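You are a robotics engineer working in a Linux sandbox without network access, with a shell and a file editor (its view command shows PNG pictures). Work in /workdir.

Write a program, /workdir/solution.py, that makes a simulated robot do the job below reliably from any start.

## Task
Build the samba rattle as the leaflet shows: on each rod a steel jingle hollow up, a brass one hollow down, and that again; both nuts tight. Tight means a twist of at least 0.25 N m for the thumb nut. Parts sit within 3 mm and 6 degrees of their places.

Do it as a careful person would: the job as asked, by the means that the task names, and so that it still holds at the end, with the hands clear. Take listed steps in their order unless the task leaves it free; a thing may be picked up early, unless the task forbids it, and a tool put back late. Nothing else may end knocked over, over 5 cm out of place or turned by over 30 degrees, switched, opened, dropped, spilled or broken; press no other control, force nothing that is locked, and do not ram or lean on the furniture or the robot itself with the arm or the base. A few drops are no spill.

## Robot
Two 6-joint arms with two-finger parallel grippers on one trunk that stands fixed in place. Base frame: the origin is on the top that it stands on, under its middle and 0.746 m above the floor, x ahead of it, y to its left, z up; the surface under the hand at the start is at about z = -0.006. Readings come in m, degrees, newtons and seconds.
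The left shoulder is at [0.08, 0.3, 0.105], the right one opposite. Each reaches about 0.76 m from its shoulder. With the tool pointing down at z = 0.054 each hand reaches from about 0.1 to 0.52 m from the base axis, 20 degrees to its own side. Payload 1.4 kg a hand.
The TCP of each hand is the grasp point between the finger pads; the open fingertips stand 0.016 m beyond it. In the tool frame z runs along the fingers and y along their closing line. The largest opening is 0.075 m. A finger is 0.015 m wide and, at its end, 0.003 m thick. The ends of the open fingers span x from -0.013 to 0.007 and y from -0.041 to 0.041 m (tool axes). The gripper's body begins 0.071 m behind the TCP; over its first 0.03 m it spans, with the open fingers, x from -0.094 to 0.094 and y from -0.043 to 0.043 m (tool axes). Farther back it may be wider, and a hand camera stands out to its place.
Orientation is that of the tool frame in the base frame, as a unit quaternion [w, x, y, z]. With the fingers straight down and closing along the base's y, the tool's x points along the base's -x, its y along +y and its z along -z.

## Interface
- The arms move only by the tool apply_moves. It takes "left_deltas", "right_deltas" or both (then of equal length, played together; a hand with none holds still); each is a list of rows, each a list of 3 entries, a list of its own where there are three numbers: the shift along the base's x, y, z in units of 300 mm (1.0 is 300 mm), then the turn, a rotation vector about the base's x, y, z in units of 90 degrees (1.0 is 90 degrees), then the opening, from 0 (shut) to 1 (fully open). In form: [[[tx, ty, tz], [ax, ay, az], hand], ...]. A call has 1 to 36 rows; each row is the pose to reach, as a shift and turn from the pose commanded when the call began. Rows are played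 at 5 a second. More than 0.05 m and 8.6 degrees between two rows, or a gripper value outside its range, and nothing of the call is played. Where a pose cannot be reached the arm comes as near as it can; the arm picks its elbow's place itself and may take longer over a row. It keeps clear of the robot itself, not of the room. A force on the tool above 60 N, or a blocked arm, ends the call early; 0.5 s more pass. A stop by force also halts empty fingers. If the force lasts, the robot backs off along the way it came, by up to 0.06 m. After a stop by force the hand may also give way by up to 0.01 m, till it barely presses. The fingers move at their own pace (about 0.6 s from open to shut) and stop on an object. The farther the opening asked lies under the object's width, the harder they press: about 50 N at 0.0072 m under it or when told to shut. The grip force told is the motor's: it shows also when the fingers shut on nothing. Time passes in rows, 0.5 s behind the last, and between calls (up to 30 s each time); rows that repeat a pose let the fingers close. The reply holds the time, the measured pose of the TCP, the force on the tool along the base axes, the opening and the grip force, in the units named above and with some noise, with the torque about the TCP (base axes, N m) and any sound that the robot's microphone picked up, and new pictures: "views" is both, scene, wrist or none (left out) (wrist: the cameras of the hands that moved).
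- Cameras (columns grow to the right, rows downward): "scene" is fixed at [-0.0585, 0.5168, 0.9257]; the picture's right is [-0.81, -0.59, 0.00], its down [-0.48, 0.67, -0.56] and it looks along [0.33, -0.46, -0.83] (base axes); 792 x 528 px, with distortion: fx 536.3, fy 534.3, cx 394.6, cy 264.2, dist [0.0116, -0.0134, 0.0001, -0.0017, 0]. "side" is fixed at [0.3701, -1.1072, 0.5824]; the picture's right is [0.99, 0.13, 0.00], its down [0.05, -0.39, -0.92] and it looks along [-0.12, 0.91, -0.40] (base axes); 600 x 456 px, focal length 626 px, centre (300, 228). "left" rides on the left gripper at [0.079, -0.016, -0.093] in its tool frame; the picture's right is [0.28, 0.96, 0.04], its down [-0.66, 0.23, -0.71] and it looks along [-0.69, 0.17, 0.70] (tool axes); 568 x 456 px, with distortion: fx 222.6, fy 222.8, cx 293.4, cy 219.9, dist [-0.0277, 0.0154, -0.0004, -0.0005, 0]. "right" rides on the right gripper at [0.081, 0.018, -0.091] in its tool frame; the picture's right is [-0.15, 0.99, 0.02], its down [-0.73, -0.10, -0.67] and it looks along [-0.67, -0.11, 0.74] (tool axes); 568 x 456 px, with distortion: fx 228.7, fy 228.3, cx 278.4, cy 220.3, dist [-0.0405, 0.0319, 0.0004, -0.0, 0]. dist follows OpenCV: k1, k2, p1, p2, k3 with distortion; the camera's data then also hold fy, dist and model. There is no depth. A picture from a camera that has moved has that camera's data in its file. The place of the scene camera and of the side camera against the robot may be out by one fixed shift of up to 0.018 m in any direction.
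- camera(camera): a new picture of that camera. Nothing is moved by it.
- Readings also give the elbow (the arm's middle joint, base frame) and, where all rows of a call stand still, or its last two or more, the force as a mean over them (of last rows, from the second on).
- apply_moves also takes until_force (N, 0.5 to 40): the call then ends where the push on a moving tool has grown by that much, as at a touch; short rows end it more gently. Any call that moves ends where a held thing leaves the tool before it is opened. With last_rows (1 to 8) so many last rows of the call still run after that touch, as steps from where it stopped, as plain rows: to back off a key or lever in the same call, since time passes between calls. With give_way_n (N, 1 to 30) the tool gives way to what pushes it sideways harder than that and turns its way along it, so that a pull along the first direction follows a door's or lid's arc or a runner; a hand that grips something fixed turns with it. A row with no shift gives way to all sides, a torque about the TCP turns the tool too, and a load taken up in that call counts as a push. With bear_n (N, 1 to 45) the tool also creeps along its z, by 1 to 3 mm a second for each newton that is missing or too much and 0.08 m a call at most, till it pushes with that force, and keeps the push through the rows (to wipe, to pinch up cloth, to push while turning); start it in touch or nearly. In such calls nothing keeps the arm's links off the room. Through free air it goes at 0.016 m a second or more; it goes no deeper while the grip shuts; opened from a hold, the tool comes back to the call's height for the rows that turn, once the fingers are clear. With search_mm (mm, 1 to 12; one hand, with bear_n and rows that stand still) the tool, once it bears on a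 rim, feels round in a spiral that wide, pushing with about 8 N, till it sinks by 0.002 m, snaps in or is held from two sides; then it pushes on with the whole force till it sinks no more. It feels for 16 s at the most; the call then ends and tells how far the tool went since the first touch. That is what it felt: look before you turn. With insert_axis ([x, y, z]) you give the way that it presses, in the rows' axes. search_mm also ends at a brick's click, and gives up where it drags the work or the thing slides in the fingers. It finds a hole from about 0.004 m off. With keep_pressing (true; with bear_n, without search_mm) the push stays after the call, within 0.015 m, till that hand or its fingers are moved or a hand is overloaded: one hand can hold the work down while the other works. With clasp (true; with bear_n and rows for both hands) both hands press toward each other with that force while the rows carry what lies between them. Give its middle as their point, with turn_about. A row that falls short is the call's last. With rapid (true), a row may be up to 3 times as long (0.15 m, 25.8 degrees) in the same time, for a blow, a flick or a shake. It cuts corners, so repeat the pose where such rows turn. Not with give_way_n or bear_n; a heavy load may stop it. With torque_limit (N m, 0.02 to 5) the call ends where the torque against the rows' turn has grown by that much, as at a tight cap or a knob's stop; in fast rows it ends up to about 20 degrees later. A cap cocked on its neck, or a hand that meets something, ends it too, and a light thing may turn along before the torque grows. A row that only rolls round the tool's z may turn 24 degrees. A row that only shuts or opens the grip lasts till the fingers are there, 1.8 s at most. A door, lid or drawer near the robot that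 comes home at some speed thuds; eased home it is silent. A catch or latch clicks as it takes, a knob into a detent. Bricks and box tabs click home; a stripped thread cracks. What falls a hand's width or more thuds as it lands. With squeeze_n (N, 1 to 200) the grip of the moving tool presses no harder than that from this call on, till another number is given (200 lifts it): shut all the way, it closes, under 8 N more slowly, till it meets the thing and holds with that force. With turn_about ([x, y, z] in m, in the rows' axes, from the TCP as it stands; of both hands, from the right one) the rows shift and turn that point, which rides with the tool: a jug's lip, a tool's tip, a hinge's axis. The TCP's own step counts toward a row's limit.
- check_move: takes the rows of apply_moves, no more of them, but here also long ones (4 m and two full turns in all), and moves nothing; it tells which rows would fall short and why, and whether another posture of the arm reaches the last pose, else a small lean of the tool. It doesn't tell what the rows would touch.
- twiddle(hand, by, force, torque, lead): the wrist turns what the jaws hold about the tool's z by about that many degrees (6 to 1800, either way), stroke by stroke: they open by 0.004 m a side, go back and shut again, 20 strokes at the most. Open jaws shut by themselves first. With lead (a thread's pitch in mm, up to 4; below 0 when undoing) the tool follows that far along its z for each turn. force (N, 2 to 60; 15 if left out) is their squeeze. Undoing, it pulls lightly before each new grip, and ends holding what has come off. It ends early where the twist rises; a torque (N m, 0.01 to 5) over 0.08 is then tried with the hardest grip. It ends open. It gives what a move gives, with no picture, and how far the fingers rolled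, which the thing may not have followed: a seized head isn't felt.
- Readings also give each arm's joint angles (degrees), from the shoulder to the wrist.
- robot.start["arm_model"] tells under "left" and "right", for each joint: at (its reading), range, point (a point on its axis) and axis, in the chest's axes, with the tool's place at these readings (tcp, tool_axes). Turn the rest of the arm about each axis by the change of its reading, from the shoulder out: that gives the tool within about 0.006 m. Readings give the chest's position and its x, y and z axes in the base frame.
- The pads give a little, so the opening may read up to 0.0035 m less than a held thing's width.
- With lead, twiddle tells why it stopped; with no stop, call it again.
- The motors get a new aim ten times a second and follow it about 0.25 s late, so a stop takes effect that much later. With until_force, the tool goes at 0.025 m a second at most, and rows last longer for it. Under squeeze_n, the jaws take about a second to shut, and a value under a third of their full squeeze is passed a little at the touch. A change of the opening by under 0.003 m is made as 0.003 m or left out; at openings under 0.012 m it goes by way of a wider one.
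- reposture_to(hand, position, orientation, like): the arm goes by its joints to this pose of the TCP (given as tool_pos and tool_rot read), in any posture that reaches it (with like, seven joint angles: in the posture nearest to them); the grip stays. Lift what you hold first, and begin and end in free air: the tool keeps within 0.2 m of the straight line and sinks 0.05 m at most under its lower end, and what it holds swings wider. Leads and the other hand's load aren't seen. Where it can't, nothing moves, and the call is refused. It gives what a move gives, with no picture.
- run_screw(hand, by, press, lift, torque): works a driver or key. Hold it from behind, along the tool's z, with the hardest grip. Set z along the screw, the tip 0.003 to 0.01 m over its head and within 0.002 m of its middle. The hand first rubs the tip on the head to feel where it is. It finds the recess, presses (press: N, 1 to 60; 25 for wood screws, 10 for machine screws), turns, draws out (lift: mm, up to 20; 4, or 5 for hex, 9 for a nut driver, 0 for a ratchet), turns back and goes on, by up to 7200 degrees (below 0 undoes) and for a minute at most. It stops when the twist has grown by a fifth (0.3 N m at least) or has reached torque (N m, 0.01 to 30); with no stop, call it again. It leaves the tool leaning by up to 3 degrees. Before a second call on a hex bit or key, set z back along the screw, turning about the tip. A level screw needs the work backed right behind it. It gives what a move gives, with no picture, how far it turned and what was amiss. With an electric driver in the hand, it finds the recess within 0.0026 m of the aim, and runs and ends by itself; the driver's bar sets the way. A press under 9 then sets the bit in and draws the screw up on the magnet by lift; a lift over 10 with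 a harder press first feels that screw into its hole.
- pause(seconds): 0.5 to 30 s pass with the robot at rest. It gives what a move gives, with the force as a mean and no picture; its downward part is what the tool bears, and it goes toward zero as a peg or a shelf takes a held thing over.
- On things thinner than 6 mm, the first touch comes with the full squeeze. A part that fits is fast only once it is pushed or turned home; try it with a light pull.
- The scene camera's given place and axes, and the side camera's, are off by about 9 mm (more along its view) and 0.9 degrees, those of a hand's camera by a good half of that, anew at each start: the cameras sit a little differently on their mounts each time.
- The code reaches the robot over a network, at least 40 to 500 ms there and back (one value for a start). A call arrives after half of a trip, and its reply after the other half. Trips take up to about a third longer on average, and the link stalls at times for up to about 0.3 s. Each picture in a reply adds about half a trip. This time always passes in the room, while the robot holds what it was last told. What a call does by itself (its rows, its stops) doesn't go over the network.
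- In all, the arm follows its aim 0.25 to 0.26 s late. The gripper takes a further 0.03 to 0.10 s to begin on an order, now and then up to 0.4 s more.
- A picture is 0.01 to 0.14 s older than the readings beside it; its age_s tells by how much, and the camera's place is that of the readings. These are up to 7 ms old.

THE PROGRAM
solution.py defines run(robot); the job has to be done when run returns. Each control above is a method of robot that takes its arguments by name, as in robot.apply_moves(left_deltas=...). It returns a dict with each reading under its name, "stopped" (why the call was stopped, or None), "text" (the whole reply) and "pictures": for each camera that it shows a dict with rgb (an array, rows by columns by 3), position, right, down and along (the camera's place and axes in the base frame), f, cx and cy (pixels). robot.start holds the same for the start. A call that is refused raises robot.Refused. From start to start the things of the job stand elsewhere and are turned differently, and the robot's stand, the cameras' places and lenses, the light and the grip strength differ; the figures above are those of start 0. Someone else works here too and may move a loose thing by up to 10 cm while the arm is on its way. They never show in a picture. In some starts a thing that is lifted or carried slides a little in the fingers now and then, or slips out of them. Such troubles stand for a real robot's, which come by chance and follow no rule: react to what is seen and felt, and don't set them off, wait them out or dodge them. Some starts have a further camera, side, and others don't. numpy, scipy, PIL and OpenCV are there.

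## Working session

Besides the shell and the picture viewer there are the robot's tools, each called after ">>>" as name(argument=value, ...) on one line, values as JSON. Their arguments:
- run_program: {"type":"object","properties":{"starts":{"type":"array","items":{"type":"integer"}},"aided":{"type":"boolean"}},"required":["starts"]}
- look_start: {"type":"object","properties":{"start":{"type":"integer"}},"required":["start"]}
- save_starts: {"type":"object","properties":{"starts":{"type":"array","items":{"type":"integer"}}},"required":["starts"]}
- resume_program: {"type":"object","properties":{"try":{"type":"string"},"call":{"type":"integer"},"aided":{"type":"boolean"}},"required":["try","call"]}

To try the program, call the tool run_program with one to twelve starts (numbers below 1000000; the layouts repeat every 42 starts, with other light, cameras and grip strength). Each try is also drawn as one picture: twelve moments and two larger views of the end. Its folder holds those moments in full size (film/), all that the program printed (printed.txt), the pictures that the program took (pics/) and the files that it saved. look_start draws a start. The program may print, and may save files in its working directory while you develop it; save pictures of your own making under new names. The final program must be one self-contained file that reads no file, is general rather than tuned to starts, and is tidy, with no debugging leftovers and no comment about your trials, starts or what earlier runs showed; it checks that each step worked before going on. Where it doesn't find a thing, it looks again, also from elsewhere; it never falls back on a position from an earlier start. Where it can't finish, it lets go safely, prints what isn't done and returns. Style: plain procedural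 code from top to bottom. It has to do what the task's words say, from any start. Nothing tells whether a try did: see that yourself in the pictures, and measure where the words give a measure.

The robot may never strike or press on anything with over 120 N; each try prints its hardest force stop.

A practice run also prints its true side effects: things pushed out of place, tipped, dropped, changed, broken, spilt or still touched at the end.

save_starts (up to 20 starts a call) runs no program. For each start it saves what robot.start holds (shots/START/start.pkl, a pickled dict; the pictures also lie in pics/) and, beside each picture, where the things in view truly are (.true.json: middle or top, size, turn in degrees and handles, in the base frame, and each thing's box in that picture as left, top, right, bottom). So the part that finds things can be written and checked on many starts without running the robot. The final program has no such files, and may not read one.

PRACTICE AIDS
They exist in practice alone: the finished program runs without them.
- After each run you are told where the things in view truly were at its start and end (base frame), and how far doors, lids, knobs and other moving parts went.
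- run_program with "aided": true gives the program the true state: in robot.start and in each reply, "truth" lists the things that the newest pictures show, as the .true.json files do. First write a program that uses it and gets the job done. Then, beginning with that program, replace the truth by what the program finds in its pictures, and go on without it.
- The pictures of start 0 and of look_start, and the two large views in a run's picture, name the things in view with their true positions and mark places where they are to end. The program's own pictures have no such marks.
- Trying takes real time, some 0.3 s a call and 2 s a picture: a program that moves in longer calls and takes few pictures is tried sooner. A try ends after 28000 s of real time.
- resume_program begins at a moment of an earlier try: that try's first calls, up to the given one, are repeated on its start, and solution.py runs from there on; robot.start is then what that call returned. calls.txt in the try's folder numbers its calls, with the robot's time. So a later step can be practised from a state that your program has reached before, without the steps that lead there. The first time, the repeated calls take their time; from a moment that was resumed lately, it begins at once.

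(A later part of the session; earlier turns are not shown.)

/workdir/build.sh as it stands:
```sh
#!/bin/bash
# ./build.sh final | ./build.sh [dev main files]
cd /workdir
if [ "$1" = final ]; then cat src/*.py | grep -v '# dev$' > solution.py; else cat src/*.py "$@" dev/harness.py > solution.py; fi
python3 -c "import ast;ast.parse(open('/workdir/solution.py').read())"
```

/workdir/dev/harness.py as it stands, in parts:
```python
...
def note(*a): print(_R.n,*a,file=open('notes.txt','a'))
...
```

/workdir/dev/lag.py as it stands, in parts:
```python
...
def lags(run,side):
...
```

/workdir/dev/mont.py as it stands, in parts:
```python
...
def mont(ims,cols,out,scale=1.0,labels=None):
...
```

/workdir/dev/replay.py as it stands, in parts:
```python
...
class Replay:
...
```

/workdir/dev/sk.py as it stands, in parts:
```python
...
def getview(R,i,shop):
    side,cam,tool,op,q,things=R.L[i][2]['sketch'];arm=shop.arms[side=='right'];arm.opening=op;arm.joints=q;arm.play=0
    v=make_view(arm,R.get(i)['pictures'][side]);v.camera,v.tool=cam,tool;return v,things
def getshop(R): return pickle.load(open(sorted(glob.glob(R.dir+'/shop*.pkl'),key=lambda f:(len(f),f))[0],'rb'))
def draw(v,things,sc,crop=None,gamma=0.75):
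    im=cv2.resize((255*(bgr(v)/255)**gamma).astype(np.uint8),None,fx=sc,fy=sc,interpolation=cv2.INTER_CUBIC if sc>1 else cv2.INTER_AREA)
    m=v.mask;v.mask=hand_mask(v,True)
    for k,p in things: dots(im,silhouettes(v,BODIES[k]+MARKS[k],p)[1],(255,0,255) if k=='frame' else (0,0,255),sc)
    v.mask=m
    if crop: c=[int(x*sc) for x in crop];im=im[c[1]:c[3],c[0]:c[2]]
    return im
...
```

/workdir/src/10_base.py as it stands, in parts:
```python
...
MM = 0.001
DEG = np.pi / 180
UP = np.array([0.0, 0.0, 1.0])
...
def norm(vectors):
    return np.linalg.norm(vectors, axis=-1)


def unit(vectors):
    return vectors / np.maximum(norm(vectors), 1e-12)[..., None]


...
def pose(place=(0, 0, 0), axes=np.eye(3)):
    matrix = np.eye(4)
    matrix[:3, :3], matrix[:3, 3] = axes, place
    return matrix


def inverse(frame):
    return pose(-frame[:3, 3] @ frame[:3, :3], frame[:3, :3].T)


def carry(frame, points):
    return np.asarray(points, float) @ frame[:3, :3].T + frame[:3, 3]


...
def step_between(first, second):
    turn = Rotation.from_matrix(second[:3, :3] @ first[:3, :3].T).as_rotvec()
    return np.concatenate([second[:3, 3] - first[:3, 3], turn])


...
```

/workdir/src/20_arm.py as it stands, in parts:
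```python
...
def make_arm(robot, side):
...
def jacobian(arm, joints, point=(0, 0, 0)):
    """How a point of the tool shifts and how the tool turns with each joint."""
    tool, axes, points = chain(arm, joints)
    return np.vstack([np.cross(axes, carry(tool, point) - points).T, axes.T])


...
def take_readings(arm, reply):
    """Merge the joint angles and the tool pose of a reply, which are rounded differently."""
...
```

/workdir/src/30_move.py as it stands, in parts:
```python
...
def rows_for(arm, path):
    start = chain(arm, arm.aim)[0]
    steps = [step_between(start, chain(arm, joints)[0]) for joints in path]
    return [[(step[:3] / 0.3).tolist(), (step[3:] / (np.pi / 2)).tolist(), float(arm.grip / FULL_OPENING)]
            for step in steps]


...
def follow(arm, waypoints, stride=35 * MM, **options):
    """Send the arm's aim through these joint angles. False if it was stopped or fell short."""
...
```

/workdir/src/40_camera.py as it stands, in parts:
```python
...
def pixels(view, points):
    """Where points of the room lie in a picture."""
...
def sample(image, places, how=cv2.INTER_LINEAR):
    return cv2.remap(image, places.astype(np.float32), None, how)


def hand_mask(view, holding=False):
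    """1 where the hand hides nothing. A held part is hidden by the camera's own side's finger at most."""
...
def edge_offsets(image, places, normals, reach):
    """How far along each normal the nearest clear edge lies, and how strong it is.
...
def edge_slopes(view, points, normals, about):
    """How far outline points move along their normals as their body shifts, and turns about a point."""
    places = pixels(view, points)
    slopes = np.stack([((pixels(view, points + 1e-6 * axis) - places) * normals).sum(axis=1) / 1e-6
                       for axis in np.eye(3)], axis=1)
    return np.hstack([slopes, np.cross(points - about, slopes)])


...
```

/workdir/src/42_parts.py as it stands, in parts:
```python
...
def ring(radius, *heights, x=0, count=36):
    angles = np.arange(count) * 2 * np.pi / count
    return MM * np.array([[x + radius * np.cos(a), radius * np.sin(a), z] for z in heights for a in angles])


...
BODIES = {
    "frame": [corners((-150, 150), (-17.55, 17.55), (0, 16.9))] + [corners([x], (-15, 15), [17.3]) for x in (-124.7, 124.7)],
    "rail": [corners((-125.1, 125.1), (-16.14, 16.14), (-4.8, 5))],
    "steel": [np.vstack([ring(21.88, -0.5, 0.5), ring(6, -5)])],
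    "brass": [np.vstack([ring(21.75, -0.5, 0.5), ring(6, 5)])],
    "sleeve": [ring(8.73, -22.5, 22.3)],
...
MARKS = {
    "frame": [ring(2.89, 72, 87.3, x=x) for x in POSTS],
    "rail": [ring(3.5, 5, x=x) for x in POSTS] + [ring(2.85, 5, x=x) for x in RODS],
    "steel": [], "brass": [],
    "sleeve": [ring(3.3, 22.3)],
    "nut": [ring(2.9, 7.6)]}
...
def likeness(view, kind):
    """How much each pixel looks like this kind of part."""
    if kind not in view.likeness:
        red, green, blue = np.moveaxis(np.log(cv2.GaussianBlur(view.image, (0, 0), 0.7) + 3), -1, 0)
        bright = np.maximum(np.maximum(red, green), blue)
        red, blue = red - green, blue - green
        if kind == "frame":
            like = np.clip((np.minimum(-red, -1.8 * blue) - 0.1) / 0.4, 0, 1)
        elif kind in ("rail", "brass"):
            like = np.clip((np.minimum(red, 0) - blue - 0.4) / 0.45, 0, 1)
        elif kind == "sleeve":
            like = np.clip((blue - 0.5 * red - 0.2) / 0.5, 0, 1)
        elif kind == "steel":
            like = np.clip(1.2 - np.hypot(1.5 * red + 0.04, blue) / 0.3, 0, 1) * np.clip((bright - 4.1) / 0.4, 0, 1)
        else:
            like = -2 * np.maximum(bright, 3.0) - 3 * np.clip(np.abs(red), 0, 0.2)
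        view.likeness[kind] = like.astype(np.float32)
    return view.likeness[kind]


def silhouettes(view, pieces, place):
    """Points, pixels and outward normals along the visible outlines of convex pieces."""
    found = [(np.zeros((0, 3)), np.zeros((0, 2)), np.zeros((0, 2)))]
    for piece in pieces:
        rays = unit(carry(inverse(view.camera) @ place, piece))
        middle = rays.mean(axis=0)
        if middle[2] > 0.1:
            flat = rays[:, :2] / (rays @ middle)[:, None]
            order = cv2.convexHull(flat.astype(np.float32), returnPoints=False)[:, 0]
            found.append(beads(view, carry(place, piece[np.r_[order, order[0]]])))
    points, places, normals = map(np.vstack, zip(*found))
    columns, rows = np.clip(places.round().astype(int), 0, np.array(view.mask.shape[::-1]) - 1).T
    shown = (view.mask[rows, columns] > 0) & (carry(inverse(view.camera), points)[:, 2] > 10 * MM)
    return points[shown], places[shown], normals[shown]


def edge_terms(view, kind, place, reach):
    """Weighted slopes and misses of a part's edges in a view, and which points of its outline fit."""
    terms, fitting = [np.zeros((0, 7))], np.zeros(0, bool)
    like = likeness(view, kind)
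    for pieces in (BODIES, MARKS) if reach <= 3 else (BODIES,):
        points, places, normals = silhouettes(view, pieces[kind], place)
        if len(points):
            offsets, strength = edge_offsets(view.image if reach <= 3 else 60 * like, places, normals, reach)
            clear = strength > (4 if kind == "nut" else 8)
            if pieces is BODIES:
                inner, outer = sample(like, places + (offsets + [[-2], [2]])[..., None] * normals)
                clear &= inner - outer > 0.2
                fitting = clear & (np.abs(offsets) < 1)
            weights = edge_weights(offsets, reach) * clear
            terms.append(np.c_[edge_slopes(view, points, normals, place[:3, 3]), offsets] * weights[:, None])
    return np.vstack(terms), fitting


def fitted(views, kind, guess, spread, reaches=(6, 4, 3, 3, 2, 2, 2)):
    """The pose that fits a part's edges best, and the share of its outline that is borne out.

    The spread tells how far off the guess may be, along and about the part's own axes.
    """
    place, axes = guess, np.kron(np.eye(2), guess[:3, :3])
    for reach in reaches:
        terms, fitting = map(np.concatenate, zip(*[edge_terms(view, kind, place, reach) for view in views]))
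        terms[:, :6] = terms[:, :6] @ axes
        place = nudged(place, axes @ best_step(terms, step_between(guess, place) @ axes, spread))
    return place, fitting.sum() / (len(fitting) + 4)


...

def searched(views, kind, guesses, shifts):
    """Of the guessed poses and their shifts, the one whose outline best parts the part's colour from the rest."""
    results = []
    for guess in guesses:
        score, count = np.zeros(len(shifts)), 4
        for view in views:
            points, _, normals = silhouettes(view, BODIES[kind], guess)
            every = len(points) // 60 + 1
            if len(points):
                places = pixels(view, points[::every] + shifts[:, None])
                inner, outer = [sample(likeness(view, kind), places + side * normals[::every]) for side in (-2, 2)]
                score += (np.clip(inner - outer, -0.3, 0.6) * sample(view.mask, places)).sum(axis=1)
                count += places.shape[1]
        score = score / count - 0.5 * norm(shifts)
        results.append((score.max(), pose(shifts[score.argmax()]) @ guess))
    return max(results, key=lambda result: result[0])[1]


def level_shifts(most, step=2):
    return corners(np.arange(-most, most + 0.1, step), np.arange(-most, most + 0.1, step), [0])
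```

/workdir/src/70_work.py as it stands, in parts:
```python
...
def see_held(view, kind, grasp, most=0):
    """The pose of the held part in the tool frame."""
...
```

```bash
cd /workdir && cat > dev/m_fric.py <<'E'
def run(robot):
    a=make_arm(robot,'left');q=DEG*np.array([20,20,80,75,90,0.]);follow(a,[q,q,q])
    d=np.array([1,-1,1,-1,1,1.])
    def go(tag,path):
        q0=a.joints;r=robot.apply_moves(left_deltas=rows_for(a,path));take_readings(a,r);a.aim=path[-1];note(tag,(a.joints-q0)/DEG*d,(a.aim-a.joints)/DEG*d)
    for step,n,m in((0.5,1,3),(0.003,30,8),(0.015,10,8),(0.05,4,8),(0.2,1,10),(0.2,5,8),(1,1,8)):
        for k in range(m): go((step,n),[a.aim+d*step*DEG*(i+1) for i in range(n)])
    d=-d
    for step,n,m in((1,3,6),(3,1,6)):
        for k in range(m): go((step,n),[a.aim+d*step*DEG*(i+1) for i in range(n)])
    go('still',[a.aim]*5)
E
./build.sh dev/m_fric.py
```

```text
(no output)
```

>>> run_program(starts=[1], aided=true)

```text
start 1: the program ran to its end; ended at 135 s after 67 calls; force stops 0; side effects: none; picture: runs/009_start1/film.png
truly, at the start (base frame, m): rattle frame middle [0.335, 0.052, 0.043], turned -80.0 degrees; steel jingle middle [0.272, 0.379, 0.021], turned 99.0 degrees; steel jingle middle [0.339, 0.419, 0.021], turned 122.0 degrees; steel jingle middle [0.406, 0.459, 0.021], turned 111.0 degrees; steel jingle middle [0.312, 0.31, 0.021], turned -66.0 degrees; steel jingle middle [0.381, 0.35, 0.021], turned -70.0 degrees; steel jingle middle [0.447, 0.391, 0.021], turned -56.0 degrees; brass jingle middle [0.233, -0.228, 0.02], turned -73.0 degrees; brass jingle middle [0.31, -0.212, 0.02], turned -101.0 degrees; brass jingle middle [0.386, -0.194, 0.02], turned 91.0 degrees; brass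 jingle middle [0.251, -0.306, 0.02], turned 120.0 degrees; brass jingle middle [0.327, -0.289, 0.02], turned -82.0 degrees; brass jingle middle [0.404, -0.273, 0.02], turned -91.0 degrees; top rail middle [0.231, 0.057, 0.018], turned 98.0 degrees; spacer sleeve middle [0.229, -0.115, 0.021], turned -116.0 degrees; spacer sleeve middle [0.433, -0.376, 0.021], turned 26.0 degrees
truly, at the end (base frame, m): rattle frame middle [0.335, 0.052, 0.043], turned -80.0 degrees; steel jingle middle [0.272, 0.379, 0.021], turned 99.0 degrees; steel jingle middle [0.339, 0.419, 0.021], turned 122.0 degrees; steel jingle middle [0.406, 0.459, 0.021], turned 111.0 degrees; steel jingle middle [0.312, 0.31, 0.021], turned -66.0 degrees; steel jingle middle [0.381, 0.35, 0.021], turned -70.0 degrees; steel jingle middle [0.447, 0.391, 0.021], turned -56.0 degrees; brass jingle middle [0.233, -0.228, 0.02], turned -73.0 degrees; brass jingle middle [0.31, -0.212, 0.02], turned -101.0 degrees; brass jingle middle [0.386, -0.194, 0.02], turned 91.0 degrees; brass jingle middle [0.251, -0.306, 0.02], turned 120.0 degrees; brass jingle middle [0.327, -0.289, 0.02], turned -82.0 degrees; brass jingle middle [0.404, -0.273, 0.02], turned -91.0 degrees; top rail middle [0.231, 0.057, 0.018], turned 98.0 degrees; spacer sleeve middle [0.229, -0.115, 0.021], turned -116.0 degrees; spacer sleeve middle [0.433, -0.376, 0.021], turned 26.0 degrees
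cpu 1
```

```bash
cd /workdir && cat runs/009_start1/notes.txt | sed 's/  */ /g; s/0\././g' | awk '{$1="";print}'
```

```text
 (.5, 1) [.31 .41 .58 .61 .37 .13] [.19 1.09 .73 .57 .61 .17]
 (.5, 1) [.41 .37 .41 .43 .41 .19] [.28 1.22 .82 .64 .7 .48]
 (.5, 1) [.51 .47 .49 .54 .81 .8 ] [.27 1.25 .83 .59 .38 .19]
 (.003, 30) [.14 .25 .12 .01 .01 .18] [.22 1.09 .8 .68 .47 .1 ]
 (.003, 30) [.07 .02 .03 .04 . .02] [.24 1.16 .86 .73 .56 .17]
 (.003, 30) [ .09 .64 .75 .59 .14 -.01] [.23 .61 .2 .23 .5 .26]
 (.003, 30) [ .08 .01 . .02 .02 -.01] [.24 .69 .29 .3 .58 .36]
 (.003, 30) [-.01 .03 .03 -.06 -. -. ] [.33 .76 .35 .45 .67 .46]
 (.003, 30) [.26 .04 .12 .17 .41 .21] [.17 .81 .32 .37 .35 .34]
 (.003, 30) [ .03 -.03 -.04 .04 -.01 .01] [.23 .92 .45 .42 .45 .42]
 (.003, 30) [ .01 .07 -. . -. . ] [.31 .95 .54 .51 .54 .5 ]
 (.015, 10) [.21 .34 .2 .4 .34 .37] [.24 .76 .5 .26 .36 .29]
 (.015, 10) [ .1 -.01 .1 . -.01 .03] [.29 .92 .55 .4 .52 .4 ]
 (.015, 10) [ .08 . .02 -.01 -.02 .1 ] [.36 1.06 .67 .56 .7 .46]
 (.015, 10) [.37 .43 .56 .51 .33 .21] [.14 .78 .26 .2 .52 .4 ]
 (.015, 10) [-.01 . .01 .07 .01 -.01] [.3 .93 .4 .28 .67 .56]
 (.015, 10) [.2 .15 .12 .01 .44 .5 ] [.26 .93 .43 .42 .38 .21]
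 (.015, 10) [.21 .38 .2 .27 .25 .09] [.19 .7 .39 .3 .28 .26]
 (.015, 10) [ .09 -.03 . .02 -. .02] [.25 .88 .53 .43 .43 .39]
 (.05, 4) [ .23 .15 .14 -.01 . .17] [.22 .93 .59 .64 .62 .41]
 (.05, 4) [.12 .23 .25 .35 .32 .37] [.31 .9 .54 .49 .5 .24]
 (.05, 4) [ . -. . -. . .] [.51 1.1 .74 .69 .7 .44]
 (.05, 4) [.51 .49 .51 .45 .35 .32] [.2 .81 .44 .44 .55 .32]
 (.05, 4) [-.04 -.01 .01 . . -.08] [.43 1.02 .63 .64 .75 .6 ]
 (.05, 4) [.15 .11 .07 .32 .35 .48] [.49 1.11 .76 .52 .6 .32]
 (.05, 4) [.49 .49 .49 .41 .37 .2 ] [.19 .82 .46 .3 .43 .32]
 (.05, 4) [ .08 . . -. .01 .09] [.32 1.02 .66 .51 .62 .43]
 (.2, 1) [.31 .34 .23 .17 .39 .54] [.21 .89 .63 .54 .43 .09]
 (.2, 1) [ .18 -.01 -.04 .03 .02 .09] [.23 1.1 .87 .71 .61 .21]
 (.2, 1) [ .11 .33 .27 .22 .28 -.01] [.32 .96 .8 .69 .53 .42]
 (.2, 1) [ . -. . -. . .] [.52 1.16 1. .89 .73 .62]
 (.2, 1) [.39 .26 .29 .35 .32 .1 ] [.33 1.11 .91 .74 .61 .72]
 (.2, 1) [.39 .1 .06 .26 .49 .59] [.14 1.21 1.05 .69 .32 .33]
 (.2, 1) [ .14 .04 .01 -.05 .02 .22] [.2 1.38 1.24 .94 .5 .31]
 (.2, 1) [.32 .33 .24 .32 .36 .11] [.08 1.25 1.2 .82 .34 .4 ]
 (.2, 1) [.03 .35 .53 .32 .01 .29] [.25 1.09 .87 .7 .53 .32]
 (.2, 1) [.34 .41 .41 .26 .4 .01] [.11 .88 .66 .64 .33 .5 ]
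 (.2, 5) [.92 1.07 1.04 1.01 .81 1.17] [.19 .82 .62 .62 .51 .33]
 (.2, 5) [.95 .61 .38 .59 .99 1.1 ] [.24 1.21 1.24 1.03 .53 .24]
 (.2, 5) [.84 1.09 1.19 1.23 1.09 .81] [.4 1.12 1.05 .8 .43 .42]
 (.2, 5) [1.15 1.37 1.43 1.3 1.11 1.2 ] [.25 .76 .62 .5 .32 .23]
 (.2, 5) [.91 .61 .38 .45 .84 .69] [.33 1.15 1.25 1.05 .48 .53]
 (.2, 5) [.82 1.03 1.08 .97 .75 .96] [.51 1.12 1.17 1.08 .73 .58]
 (.2, 5) [1.01 .94 .96 1.03 .91 1.15] [.51 1.19 1.21 1.04 .82 .42]
 (.2, 5) [1.11 .96 1. 1.21 1.08 .93] [.39 1.22 1.21 .84 .74 .5 ]
 (1, 1) [.82 .99 .73 .86 .84 .98] [.57 1.23 1.48 .97 .9 .52]
 (1, 1) [1.07 1.29 1.45 1.05 1.05 1.09] [.5 .94 1.02 .92 .85 .42]
 (1, 1) [.88 .96 1.09 1.08 .94 .88] [.63 .97 .93 .84 .91 .54]
 (1, 1) [1.21 .99 .87 1.05 1.4 1.12] [.42 .98 1.06 .79 .51 .42]
 (1, 1) [1.02 .9 .93 .76 .67 1.02] [.4 1.09 1.13 1.03 .84 .4 ]
 (1, 1) [1.03 .95 .81 1.11 1.23 .97] [.37 1.14 1.33 .91 .61 .43]
 (1, 1) [1.09 1.22 1.58 1.39 .97 1.18] [.28 .92 .74 .52 .64 .25]
 (1, 1) [.94 .78 .43 .7 .94 1.01] [.34 1.14 1.31 .82 .7 .24]
 (1, 3) [2.41 1.58 1.3 1.92 1.99 2.49] [.25 .28 .39 .26 .31 .27]
 (1, 3) [2.97 2.95 3.06 2.87 3.12 2.78] [.29 .32 .33 .39 .19 .48]
 (1, 3) [2.98 2.81 2.95 3.06 2.61 3.14] [.31 .51 .38 .33 .57 .34]
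 (1, 3) [3.24 2.8 2.79 2.9 3.41 3.05] [.07 .71 .59 .43 .17 .29]
 (1, 3) [2.9 3.14 3.13 3.13 2.88 3.13] [.16 .57 .46 .3 .29 .16]
 (1, 3) [2.95 3.16 3.42 3.29 2.9 2.78] [.21 .41 .04 .01 .39 .38]
 (3, 1) [2.85 2.71 2.34 2.67 3. 3.11] [.37 .7 .7 .34 .39 .27]
 (3, 1) [3.01 2.93 3.02 2.85 2.81 2.98] [.36 .77 .68 .49 .58 .29]
 (3, 1) [3.03 3.2 3.42 3.3 3.09 2.93] [.34 .56 .26 .19 .49 .36]
 (3, 1) [2.94 3.48 3.51 3.29 2.93 2.67] [ .4 .08 -.25 -.1 .56 .69]
 (3, 1) [3.09 2.63 2.88 2.79 3.28 3.23] [ .31 .45 -.12 .11 .28 .46]
 (3, 1) [2.99 2.35 1.89 2.32 3.01 2.79] [.32 1.09 .99 .79 .27 .66]
 still [ .02 .04 .01 .09 -. .08] [.31 1.05 .98 .69 .27 .58]
```

```bash
cd /workdir && python3 - <<'E'
__name__='x'
exec(open('/workdir/dev/lag.py').read())
a=make_arm(Replay('009_start1'),'left');K=np.repeat([1e3,1/DEG],3)
X=[]
for l in lags('009_start1','left')[1:]:
    q=l[1]*DEG;q[0]=0
    X.append(jacobian(a,q)@(l[3]*DEG)*K)
X=np.array(X)
for a0,a1 in((3,11),(11,19),(19,27),(27,37),(37,45),(45,53),(53,59),(59,65)):
    print(a0,X[a0:a1].mean(0),X[a0:a1].std(0))
print(X[37:53].round(1).T)
E
```

```text
3 [-0.25 -0.2   2.79  0.48 -0.86  0.13] [0.32 0.22 0.23 0.09 0.12 0.12]
11 [-0.65 -0.4   2.86  0.43 -0.78  0.17] [0.24 0.31 0.47 0.13 0.14 0.11]
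19 [-0.5  -0.53  2.79  0.54 -0.91  0.14] [0.4  0.57 0.16 0.08 0.12 0.12]
27 [-1.   -0.29  2.17  0.42 -0.95  0.23] [0.51 0.49 0.2  0.13 0.09 0.15]
37 [-0.95 -0.75  1.47  0.44 -0.98  0.19] [0.47 0.52 0.26 0.13 0.14 0.09]
45 [-1.44 -0.74  0.99  0.53 -0.9   0.21] [0.72 0.51 0.58 0.13 0.12 0.04]
53 [ 0.41  0.58 -1.04 -0.21  0.46 -0.18] [0.42 0.45 0.74 0.14 0.12 0.07]
59 [ 0.49  1.18 -1.71 -0.44  0.48 -0.1 ] [0.77 0.32 0.6  0.1  0.19 0.13]
[[-0.2 -1.1 -1.2 -0.7 -1.  -0.5 -0.9 -1.9 -2.3 -0.6 -0.5 -1.3 -0.8 -2.  -1.4 -2.5]
 [ 0.1 -0.1 -1.4 -0.7 -1.  -1.4 -1.  -0.6 -1.2 -0.8 -1.5 -1.3 -0.2 -0.7 -0.  -0.2]
 [ 1.9  1.4  1.7  1.5  1.   1.3  1.5  1.5  0.4  1.   1.7  0.8  1.4  0.4  1.9  0.4]
 [ 0.4  0.5  0.3  0.2  0.3  0.5  0.7  0.5  0.7  0.6  0.6  0.3  0.6  0.4  0.5  0.5]
 [-0.9 -1.  -0.9 -0.7 -1.1 -1.2 -1.1 -1.  -0.9 -1.  -1.  -0.8 -1.1 -0.9 -0.8 -0.7]
 [ 0.2  0.1  0.1  0.1  0.3  0.2  0.1  0.3  0.2  0.2  0.2  0.2  0.3  0.2  0.2  0.2]]
```

```bash
cd /workdir && python3 dev/sk.py 008_start1 3 1.1 0,0,568,400 216 218 268 275 294 301
```

```text
(no output)
```

View /tmp/a.png

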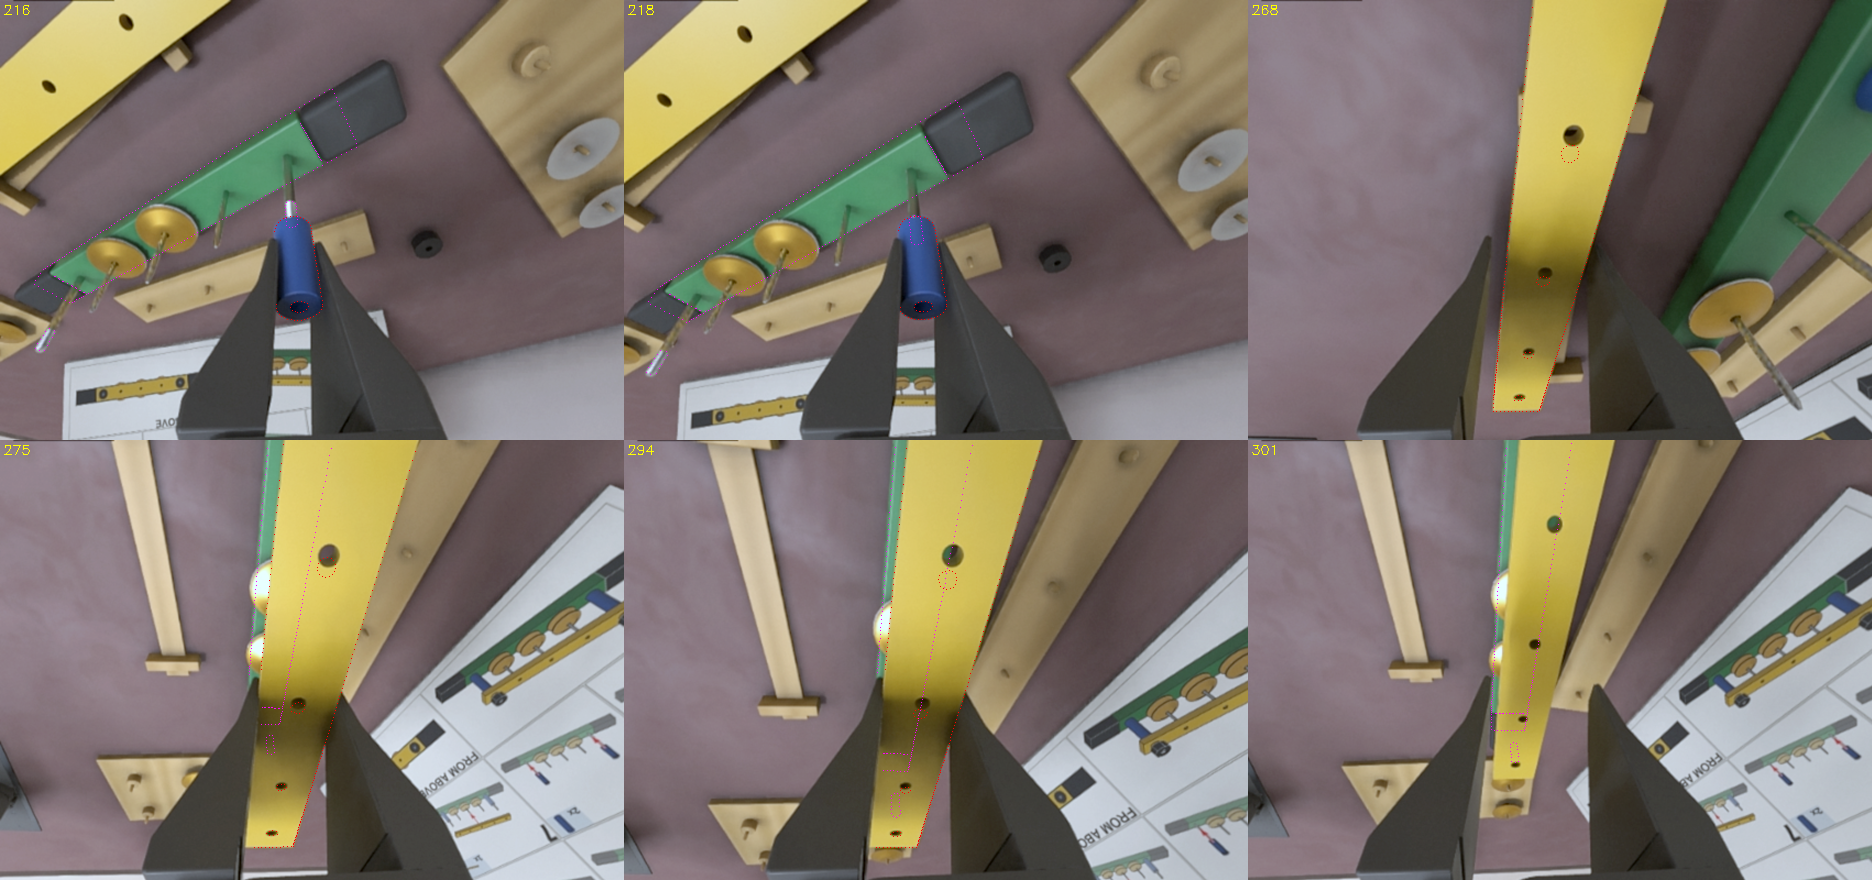

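```bash
cd /workdir && python3 - <<'E'
p='/workdir/src/42_parts.py';s=open(p).read()
s=s.replace("np.clip((bright - 4.1) / 0.4, 0, 1)","np.clip((bright - 3.7) / 0.5, 0, 1)")
s=s.replace('''                clear &= inner - outer > 0.2
                fitting = clear & (np.abs(offsets) < 1)
''','''                fitting = clear & (inner - outer > 0.2) & (np.abs(offsets) < 1)
                clear = clear * np.where(inner - outer > 0.2, 1, 0.7 * (kind in ("steel", "nut") and reach <= 3))
''')
a=s.index("def searched");b=s.index("def level_shifts")
s=s[:a]+'''def searched(views, kind, guesses, shifts):
    """Of the guessed poses and their shifts, the one whose outlines lie best on edges in the pictures."""
    results = []
    for guess in guesses:
        score, count = np.zeros(len(shifts)), 4
        for view, pieces in product(views, (BODIES, MARKS)):
            points, _, normals = silhouettes(view, pieces[kind], guess)
            every = len(points) // 80 + 1
            if len(points):
                places = pixels(view, points[::every] + shifts[:, None])
                inner, outer = places - 1.7 * normals[::every], places + 1.7 * normals[::every]
                ratio = (sample(view.image, inner) + 10) / (sample(view.image, outer) + 10)
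                evidence = norm(np.log(ratio)).clip(0, 0.5) * 0.6
                if pieces is BODIES:
                    evidence += (sample(likeness(view, kind), inner) - sample(likeness(view, kind), outer)).clip(-0.3, 0.5)
                score += (evidence * sample(view.mask, places)).sum(axis=1)
                count += places.shape[1]
        score = score / count - 0.5 * norm(shifts)
        results.append((score.max(), pose(shifts[score.argmax()]) @ guess))
    return max(results, key=lambda result: result[0])[1]


'''+s[b:]
s=s.replace("reaches=(6, 4, 3, 3, 2, 2, 2)","reaches=(4, 3, 3, 2, 2, 2, 2)")
open(p,'w').write(s)
E
cat > /tmp/t.py <<'E'
__name__='x'
exec(open('/workdir/dev/sk.py').read())
SHOW=np.repeat([1e3,1/DEG],3)
def note(*a): print(s,i,*a)
ims=[];lab=[]
for s in (0,1,3):
    R=Replay(f'008_start{s}');shop=getshop(R)
    for l in open(R.dir+'/printed.txt'):
        if 'gripped' in l and float(l.split()[3])>10:
            g=np.array(l.split('[')[1].strip(']\n').split(),float)*MM;i=int(l.split()[0])
            while 'sketch' not in R.L[i][2]: i+=1
            v,th=getview(R,i,shop);k,p=th[1];G=inverse(v.tool)@p;G[:3,3]=g
            G=see_held(v,k,G,6);ims.append(draw(v,[(k,v.tool@G)],3,np.r_[pixels(v,(v.tool@G)[:3,3])-[48,40],pixels(v,(v.tool@G)[:3,3])+[48,40]]));lab.append(f'{s}:{i}')
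mont(ims,6,'/tmp/a.png',1,lab)
E
python3 /tmp/t.py
```

```text
0 68 held [-0.92  0.31  1.2   0.52  2.93 -0.01] 0.7 0.44Traceback (most recent call last):
  File "/tmp/t.py", line 13, in <module>
    G=see_held(v,k,G,6);ims.append(draw(v,[(k,v.tool@G)],3,np.r_[pixels(v,(v.tool@G)[:3,3])-[48,40],pixels(v,(v.tool@G)[:3,3])+[48,40]]));lab.append(f'{s}:{i}')
                                   ~~~~^^^^^^^^^^^^^^^^^^^^^^^^^^^^^^^^^^^^^^^^^^^^^^^^^^^^^^^^^^^^^^^^^^^^^^^^^^^^^^^^^^^^^^^^^^^^^^^^^
  File "<string>", line 12, in draw
ValueError: The truth value of an array with more than one element is ambiguous. Use a.any() or a.all()
```

View /tmp/a.png

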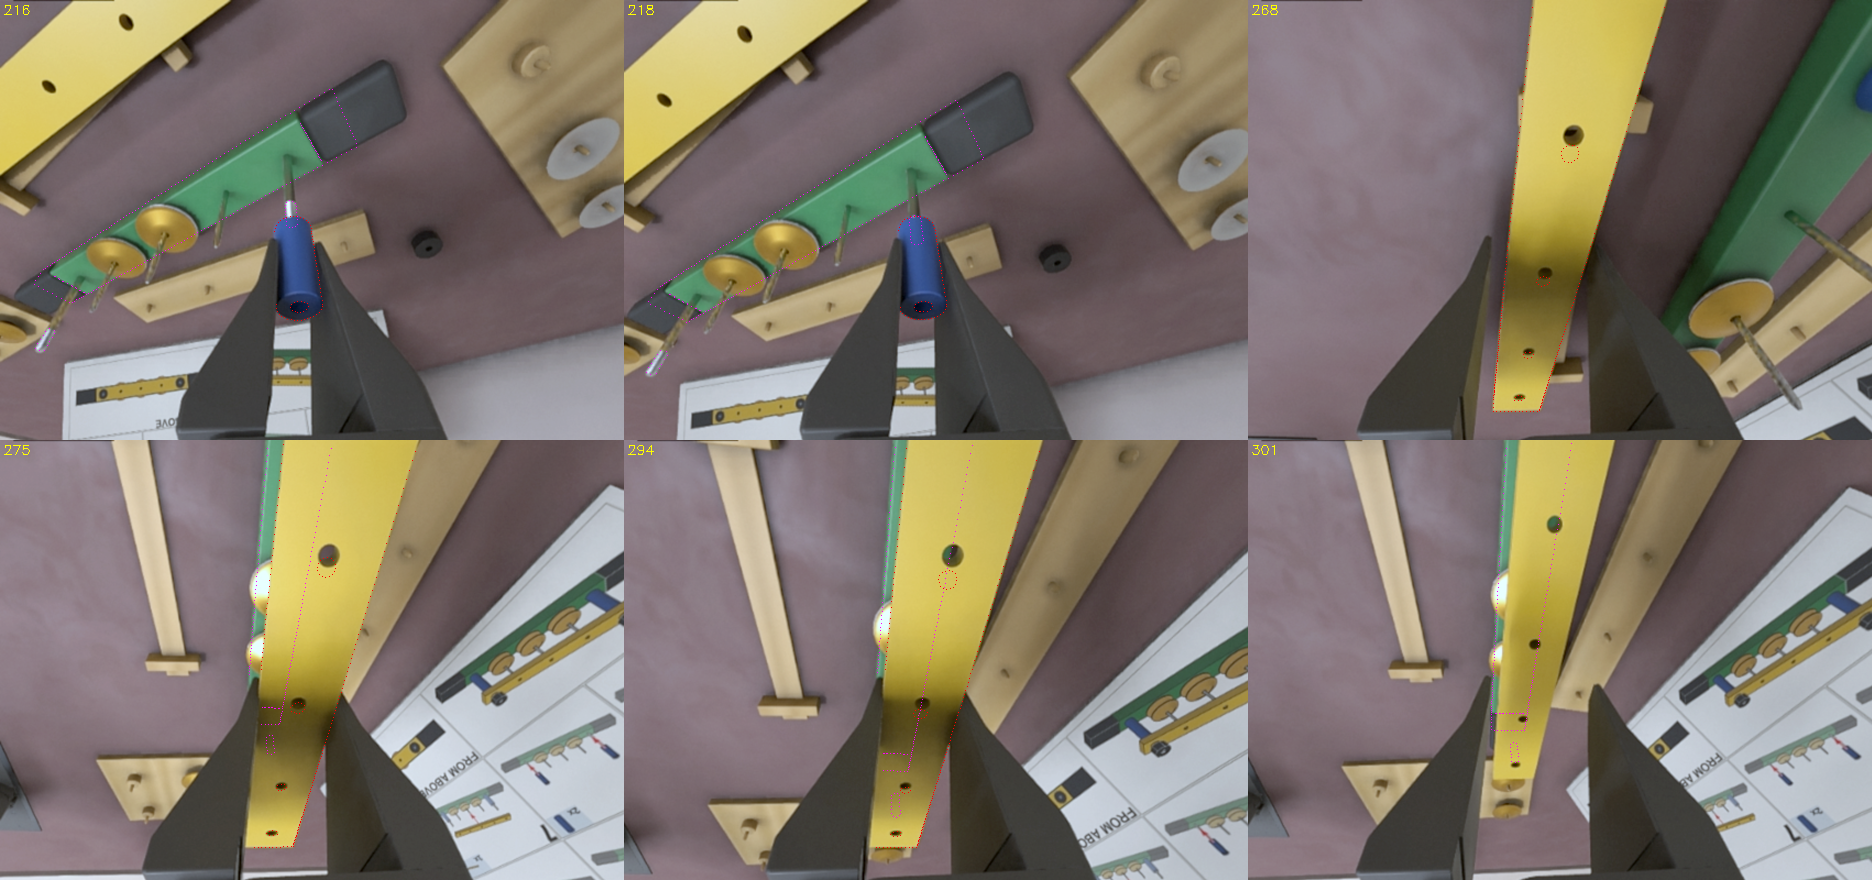

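```bash
cd /workdir && sed -i 's/    if crop: c=/    if crop is not None: c=/' dev/sk.py && echo "if os.path.exists('/tmp/a.png'): os.remove('/tmp/a.png')" >> dev/t0.py && python3 /tmp/t.py
```

```text
0 68 held [-0.92  0.31  1.2   0.52  2.93 -0.01] 0.7 0.44
0 172 held [-0.17 -0.17  0.15  0.19 -0.02 -0.  ] 8.6 0.71
0 200 held [-1.47 -0.13  1.02 -0.03 -0.   -0.01] 7.8 0.66
0 272 held [ 0.77  0.2  -0.11 -0.04 -0.11  0.01] 0.5 0.91
0 314 held [-0.18 -0.46  0.19 -0.04  0.09  0.01] 0.5 0.75
0 385 held [-0.01 -0.17  0.67  0.    0.01  0.01] 4.2 0.83
1 67 held [-0.95  0.38  1.07  0.62 -0.15 -0.03] 3.2 0.53
1 91 held [-0.63  0.09  0.51  0.73  0.33  0.04] 7.5 0.57
1 115 held [-2.16 -0.36  1.81  0.17 -0.13 -0.01] 10.8 0.84
1 157 held [-2.13 -0.29  1.5  -0.08 -0.01  0.04] 7.3 0.79
1 209 held [-1.54  0.44  1.34  0.03 -0.02  0.  ] 0.6 0.7
1 244 held [-1.   -0.46  1.04  0.    0.13 -0.  ] 1.7 0.68
1 275 held [ 4.95  0.25 -0.42 -0.31 -0.42  0.16] 4.7 0.85
3 224 held [-0.91 -0.19  0.11 -0.01 -0.02  0.04] 1.1 0.83
3 252 held [ 0.24 -0.19  0.77 -0.06 -0.01  0.05] 2.0 0.82
3 329 held [ 0.6  -0.02  0.29  0.09 -0.06 -0.02] 0.7 0.55
3 380 held [-0.58  0.26  0.53  0.13  0.03 -0.02] 8.0 0.82
```

View /tmp/a.png

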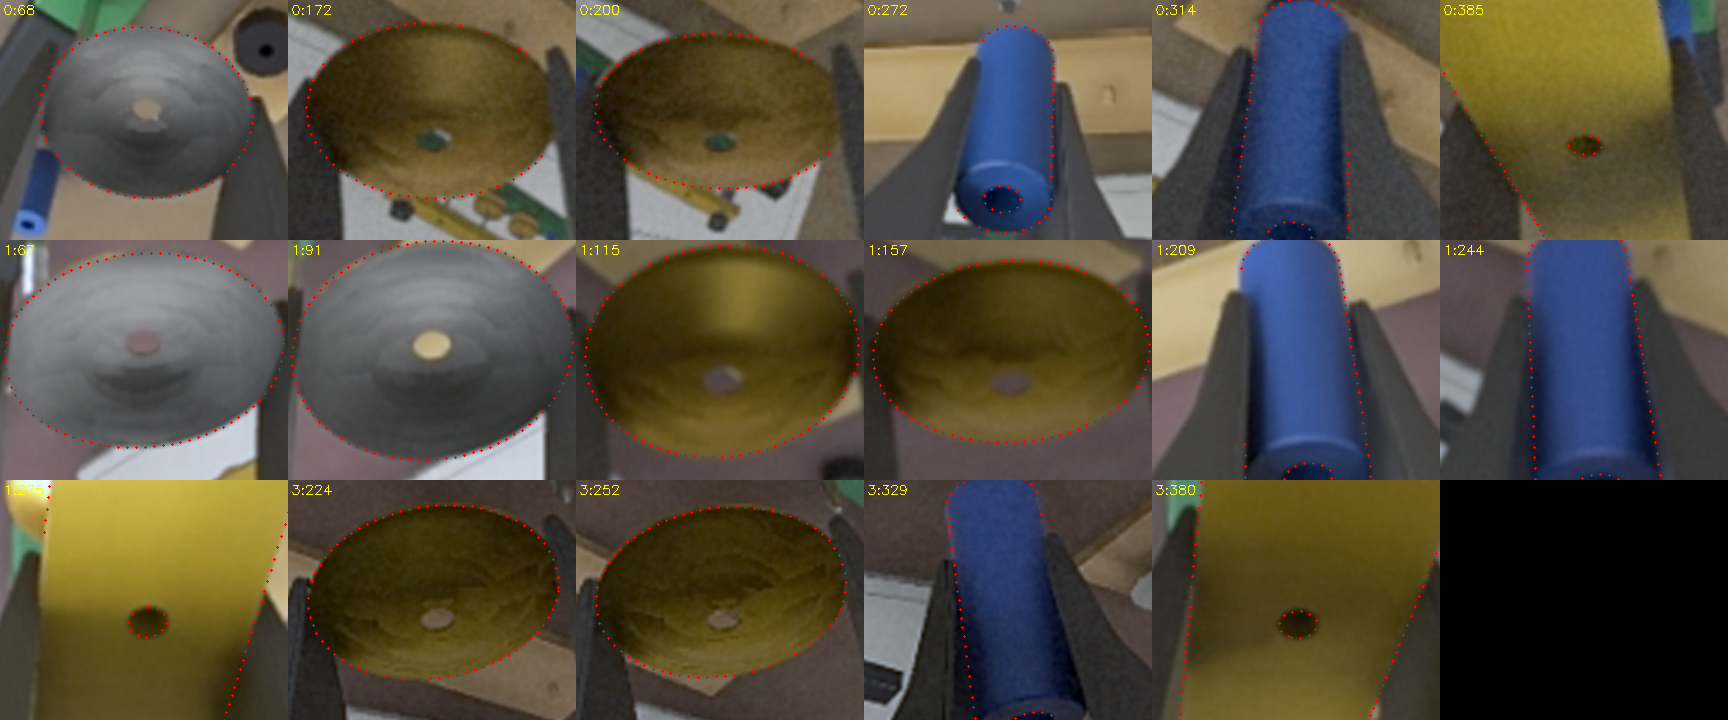

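```bash
cd /workdir && python3 - <<'E'
p='/workdir/src/42_parts.py';s=open(p).read()
s=s.replace('''    return points[shown], places[shown], normals[shown]''','''    if view.holding:
        shown &= np.abs(carry(inverse(view.tool), points)[:, 1]) < view.opening / 2 + view.holding
    return points[shown], places[shown], normals[shown]''')
s=s.replace('''    if view.holding:
        shown &= np.abs(carry(inverse(view.tool), points)[:, 1]) < view.opening / 2 + view.holding
''','''    x, y, z = carry(inverse(view.tool), points).T
    shown &= (np.abs(y) < view.opening / 2 - MM) | (x > 9 * MM) | (z > 18 * MM) | (z - x > 23 * MM)  # not in a pad
''')
s=s.replace('"steel": [], "brass": [],','"steel": [ring(3, -5)],\n    "brass": [ring(3, 5)],')
open(p,'w').write(s)
E
cat > /tmp/t3.py <<'E'
__name__='x'
exec(open('/workdir/dev/sk.py').read())
SHOW=np.repeat([1e3,1/DEG],3)
D={'steel':[],'brass':[]}
for s in (0,1,3):
    R=Replay(f'008_start{s}');shop=getshop(R)
    for l in open(R.dir+'/printed.txt'):
        if 'gripped' in l and float(l.split()[3])>10:
            g=np.array(l.split('[')[1].strip(']\n').split(),float)*MM;i=int(l.split()[0])
            while 'sketch' not in R.L[i][2]: i+=1
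            v,th=getview(R,i,shop);k,p=th[1];G=inverse(v.tool)@p;G[:3,3]=g
            if k in D:
                MARKS[k]=[];G2=see_held(v,k,G,6);P=v.tool@G2;v.mask=hand_mask(v,True);r,z=3,(5 if k=='brass' else -5)
                for it in range(4):
                    pts,pl,n=silhouettes(v,[ring(r,z)],P);o,st=edge_offsets(v.image,pl,n,3);J=edge_slopes(v,pts,n,P[:3,3])[:,:3]
                    d=np.linalg.lstsq(np.c_[(J*unit(pts-carry(P,UP*z*MM))).sum(1),J@P[:3,2]],o,rcond=None)[0]/MM;r+=d[0];z+=d[1]
                print(s,k,(step_between(G,G2)*SHOW),round(r,2),round(z,2))
E
python3 /tmp/t3.py; grep -E "PLAN|down|sunk" runs/008_start0/printed.txt | tail -9
```

```text
0 steel [-0.25  0.01  0.33  0.2   3.57  0.02] 2.73 -3.97
0 brass [-0.28 -0.2   0.28  0.23 -0.15 -0.02] 2.45 4.97
0 brass [-1.23 -0.03  0.71 -0.03  0.19  0.01] 2.78 4.56
1 steel [-0.28  0.27  0.23  0.65  0.47 -0.06] 2.87 -4.53
1 steel [ 0.16 -0.25 -0.48  0.22  1.23  0.01] 2.77 -4.04
1 brass [-1.98 -0.36  1.56  0.2   0.1  -0.07] 2.84 4.14
1 brass [-2.02 -0.3   1.34  0.01  0.1   0.02] 3.01 4.43
3 brass [-0.96 -0.2   0.17 -0.01 -0.07  0.02] 2.59 3.9
3 brass [ 0.74 -0.05  0.15  0.09  0.37  0.03] 2.26 3.88
253 PLAN sleeve 106 left (0, np.float64(0.0), np.float64(0.0))
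281 sunk [ 1.62 -0.49  9.29] [-0.6, 0.3, -0.4]
283 down [ 0.39 -0.01 18.32] [1.9, -0.5, 18.9]
287 PLAN sleeve -106 right (6, np.float64(0.02), np.float64(0.0))
361 sunk [0.27 0.32 9.36] [0.4, 0.3, 1.1]
363 down [ 0.06  0.91 42.21] [0.9, 0.4, 1.8]
367 PLAN rail 0 right (12, np.float64(0.02), np.float64(0.08))
436 sunk [ 0.31  5.03 17.17] [2.5, 3.1, 0.5]
438 down [-0.53  1.92 22.95] [-2.7, -4.3, -1.5]
```

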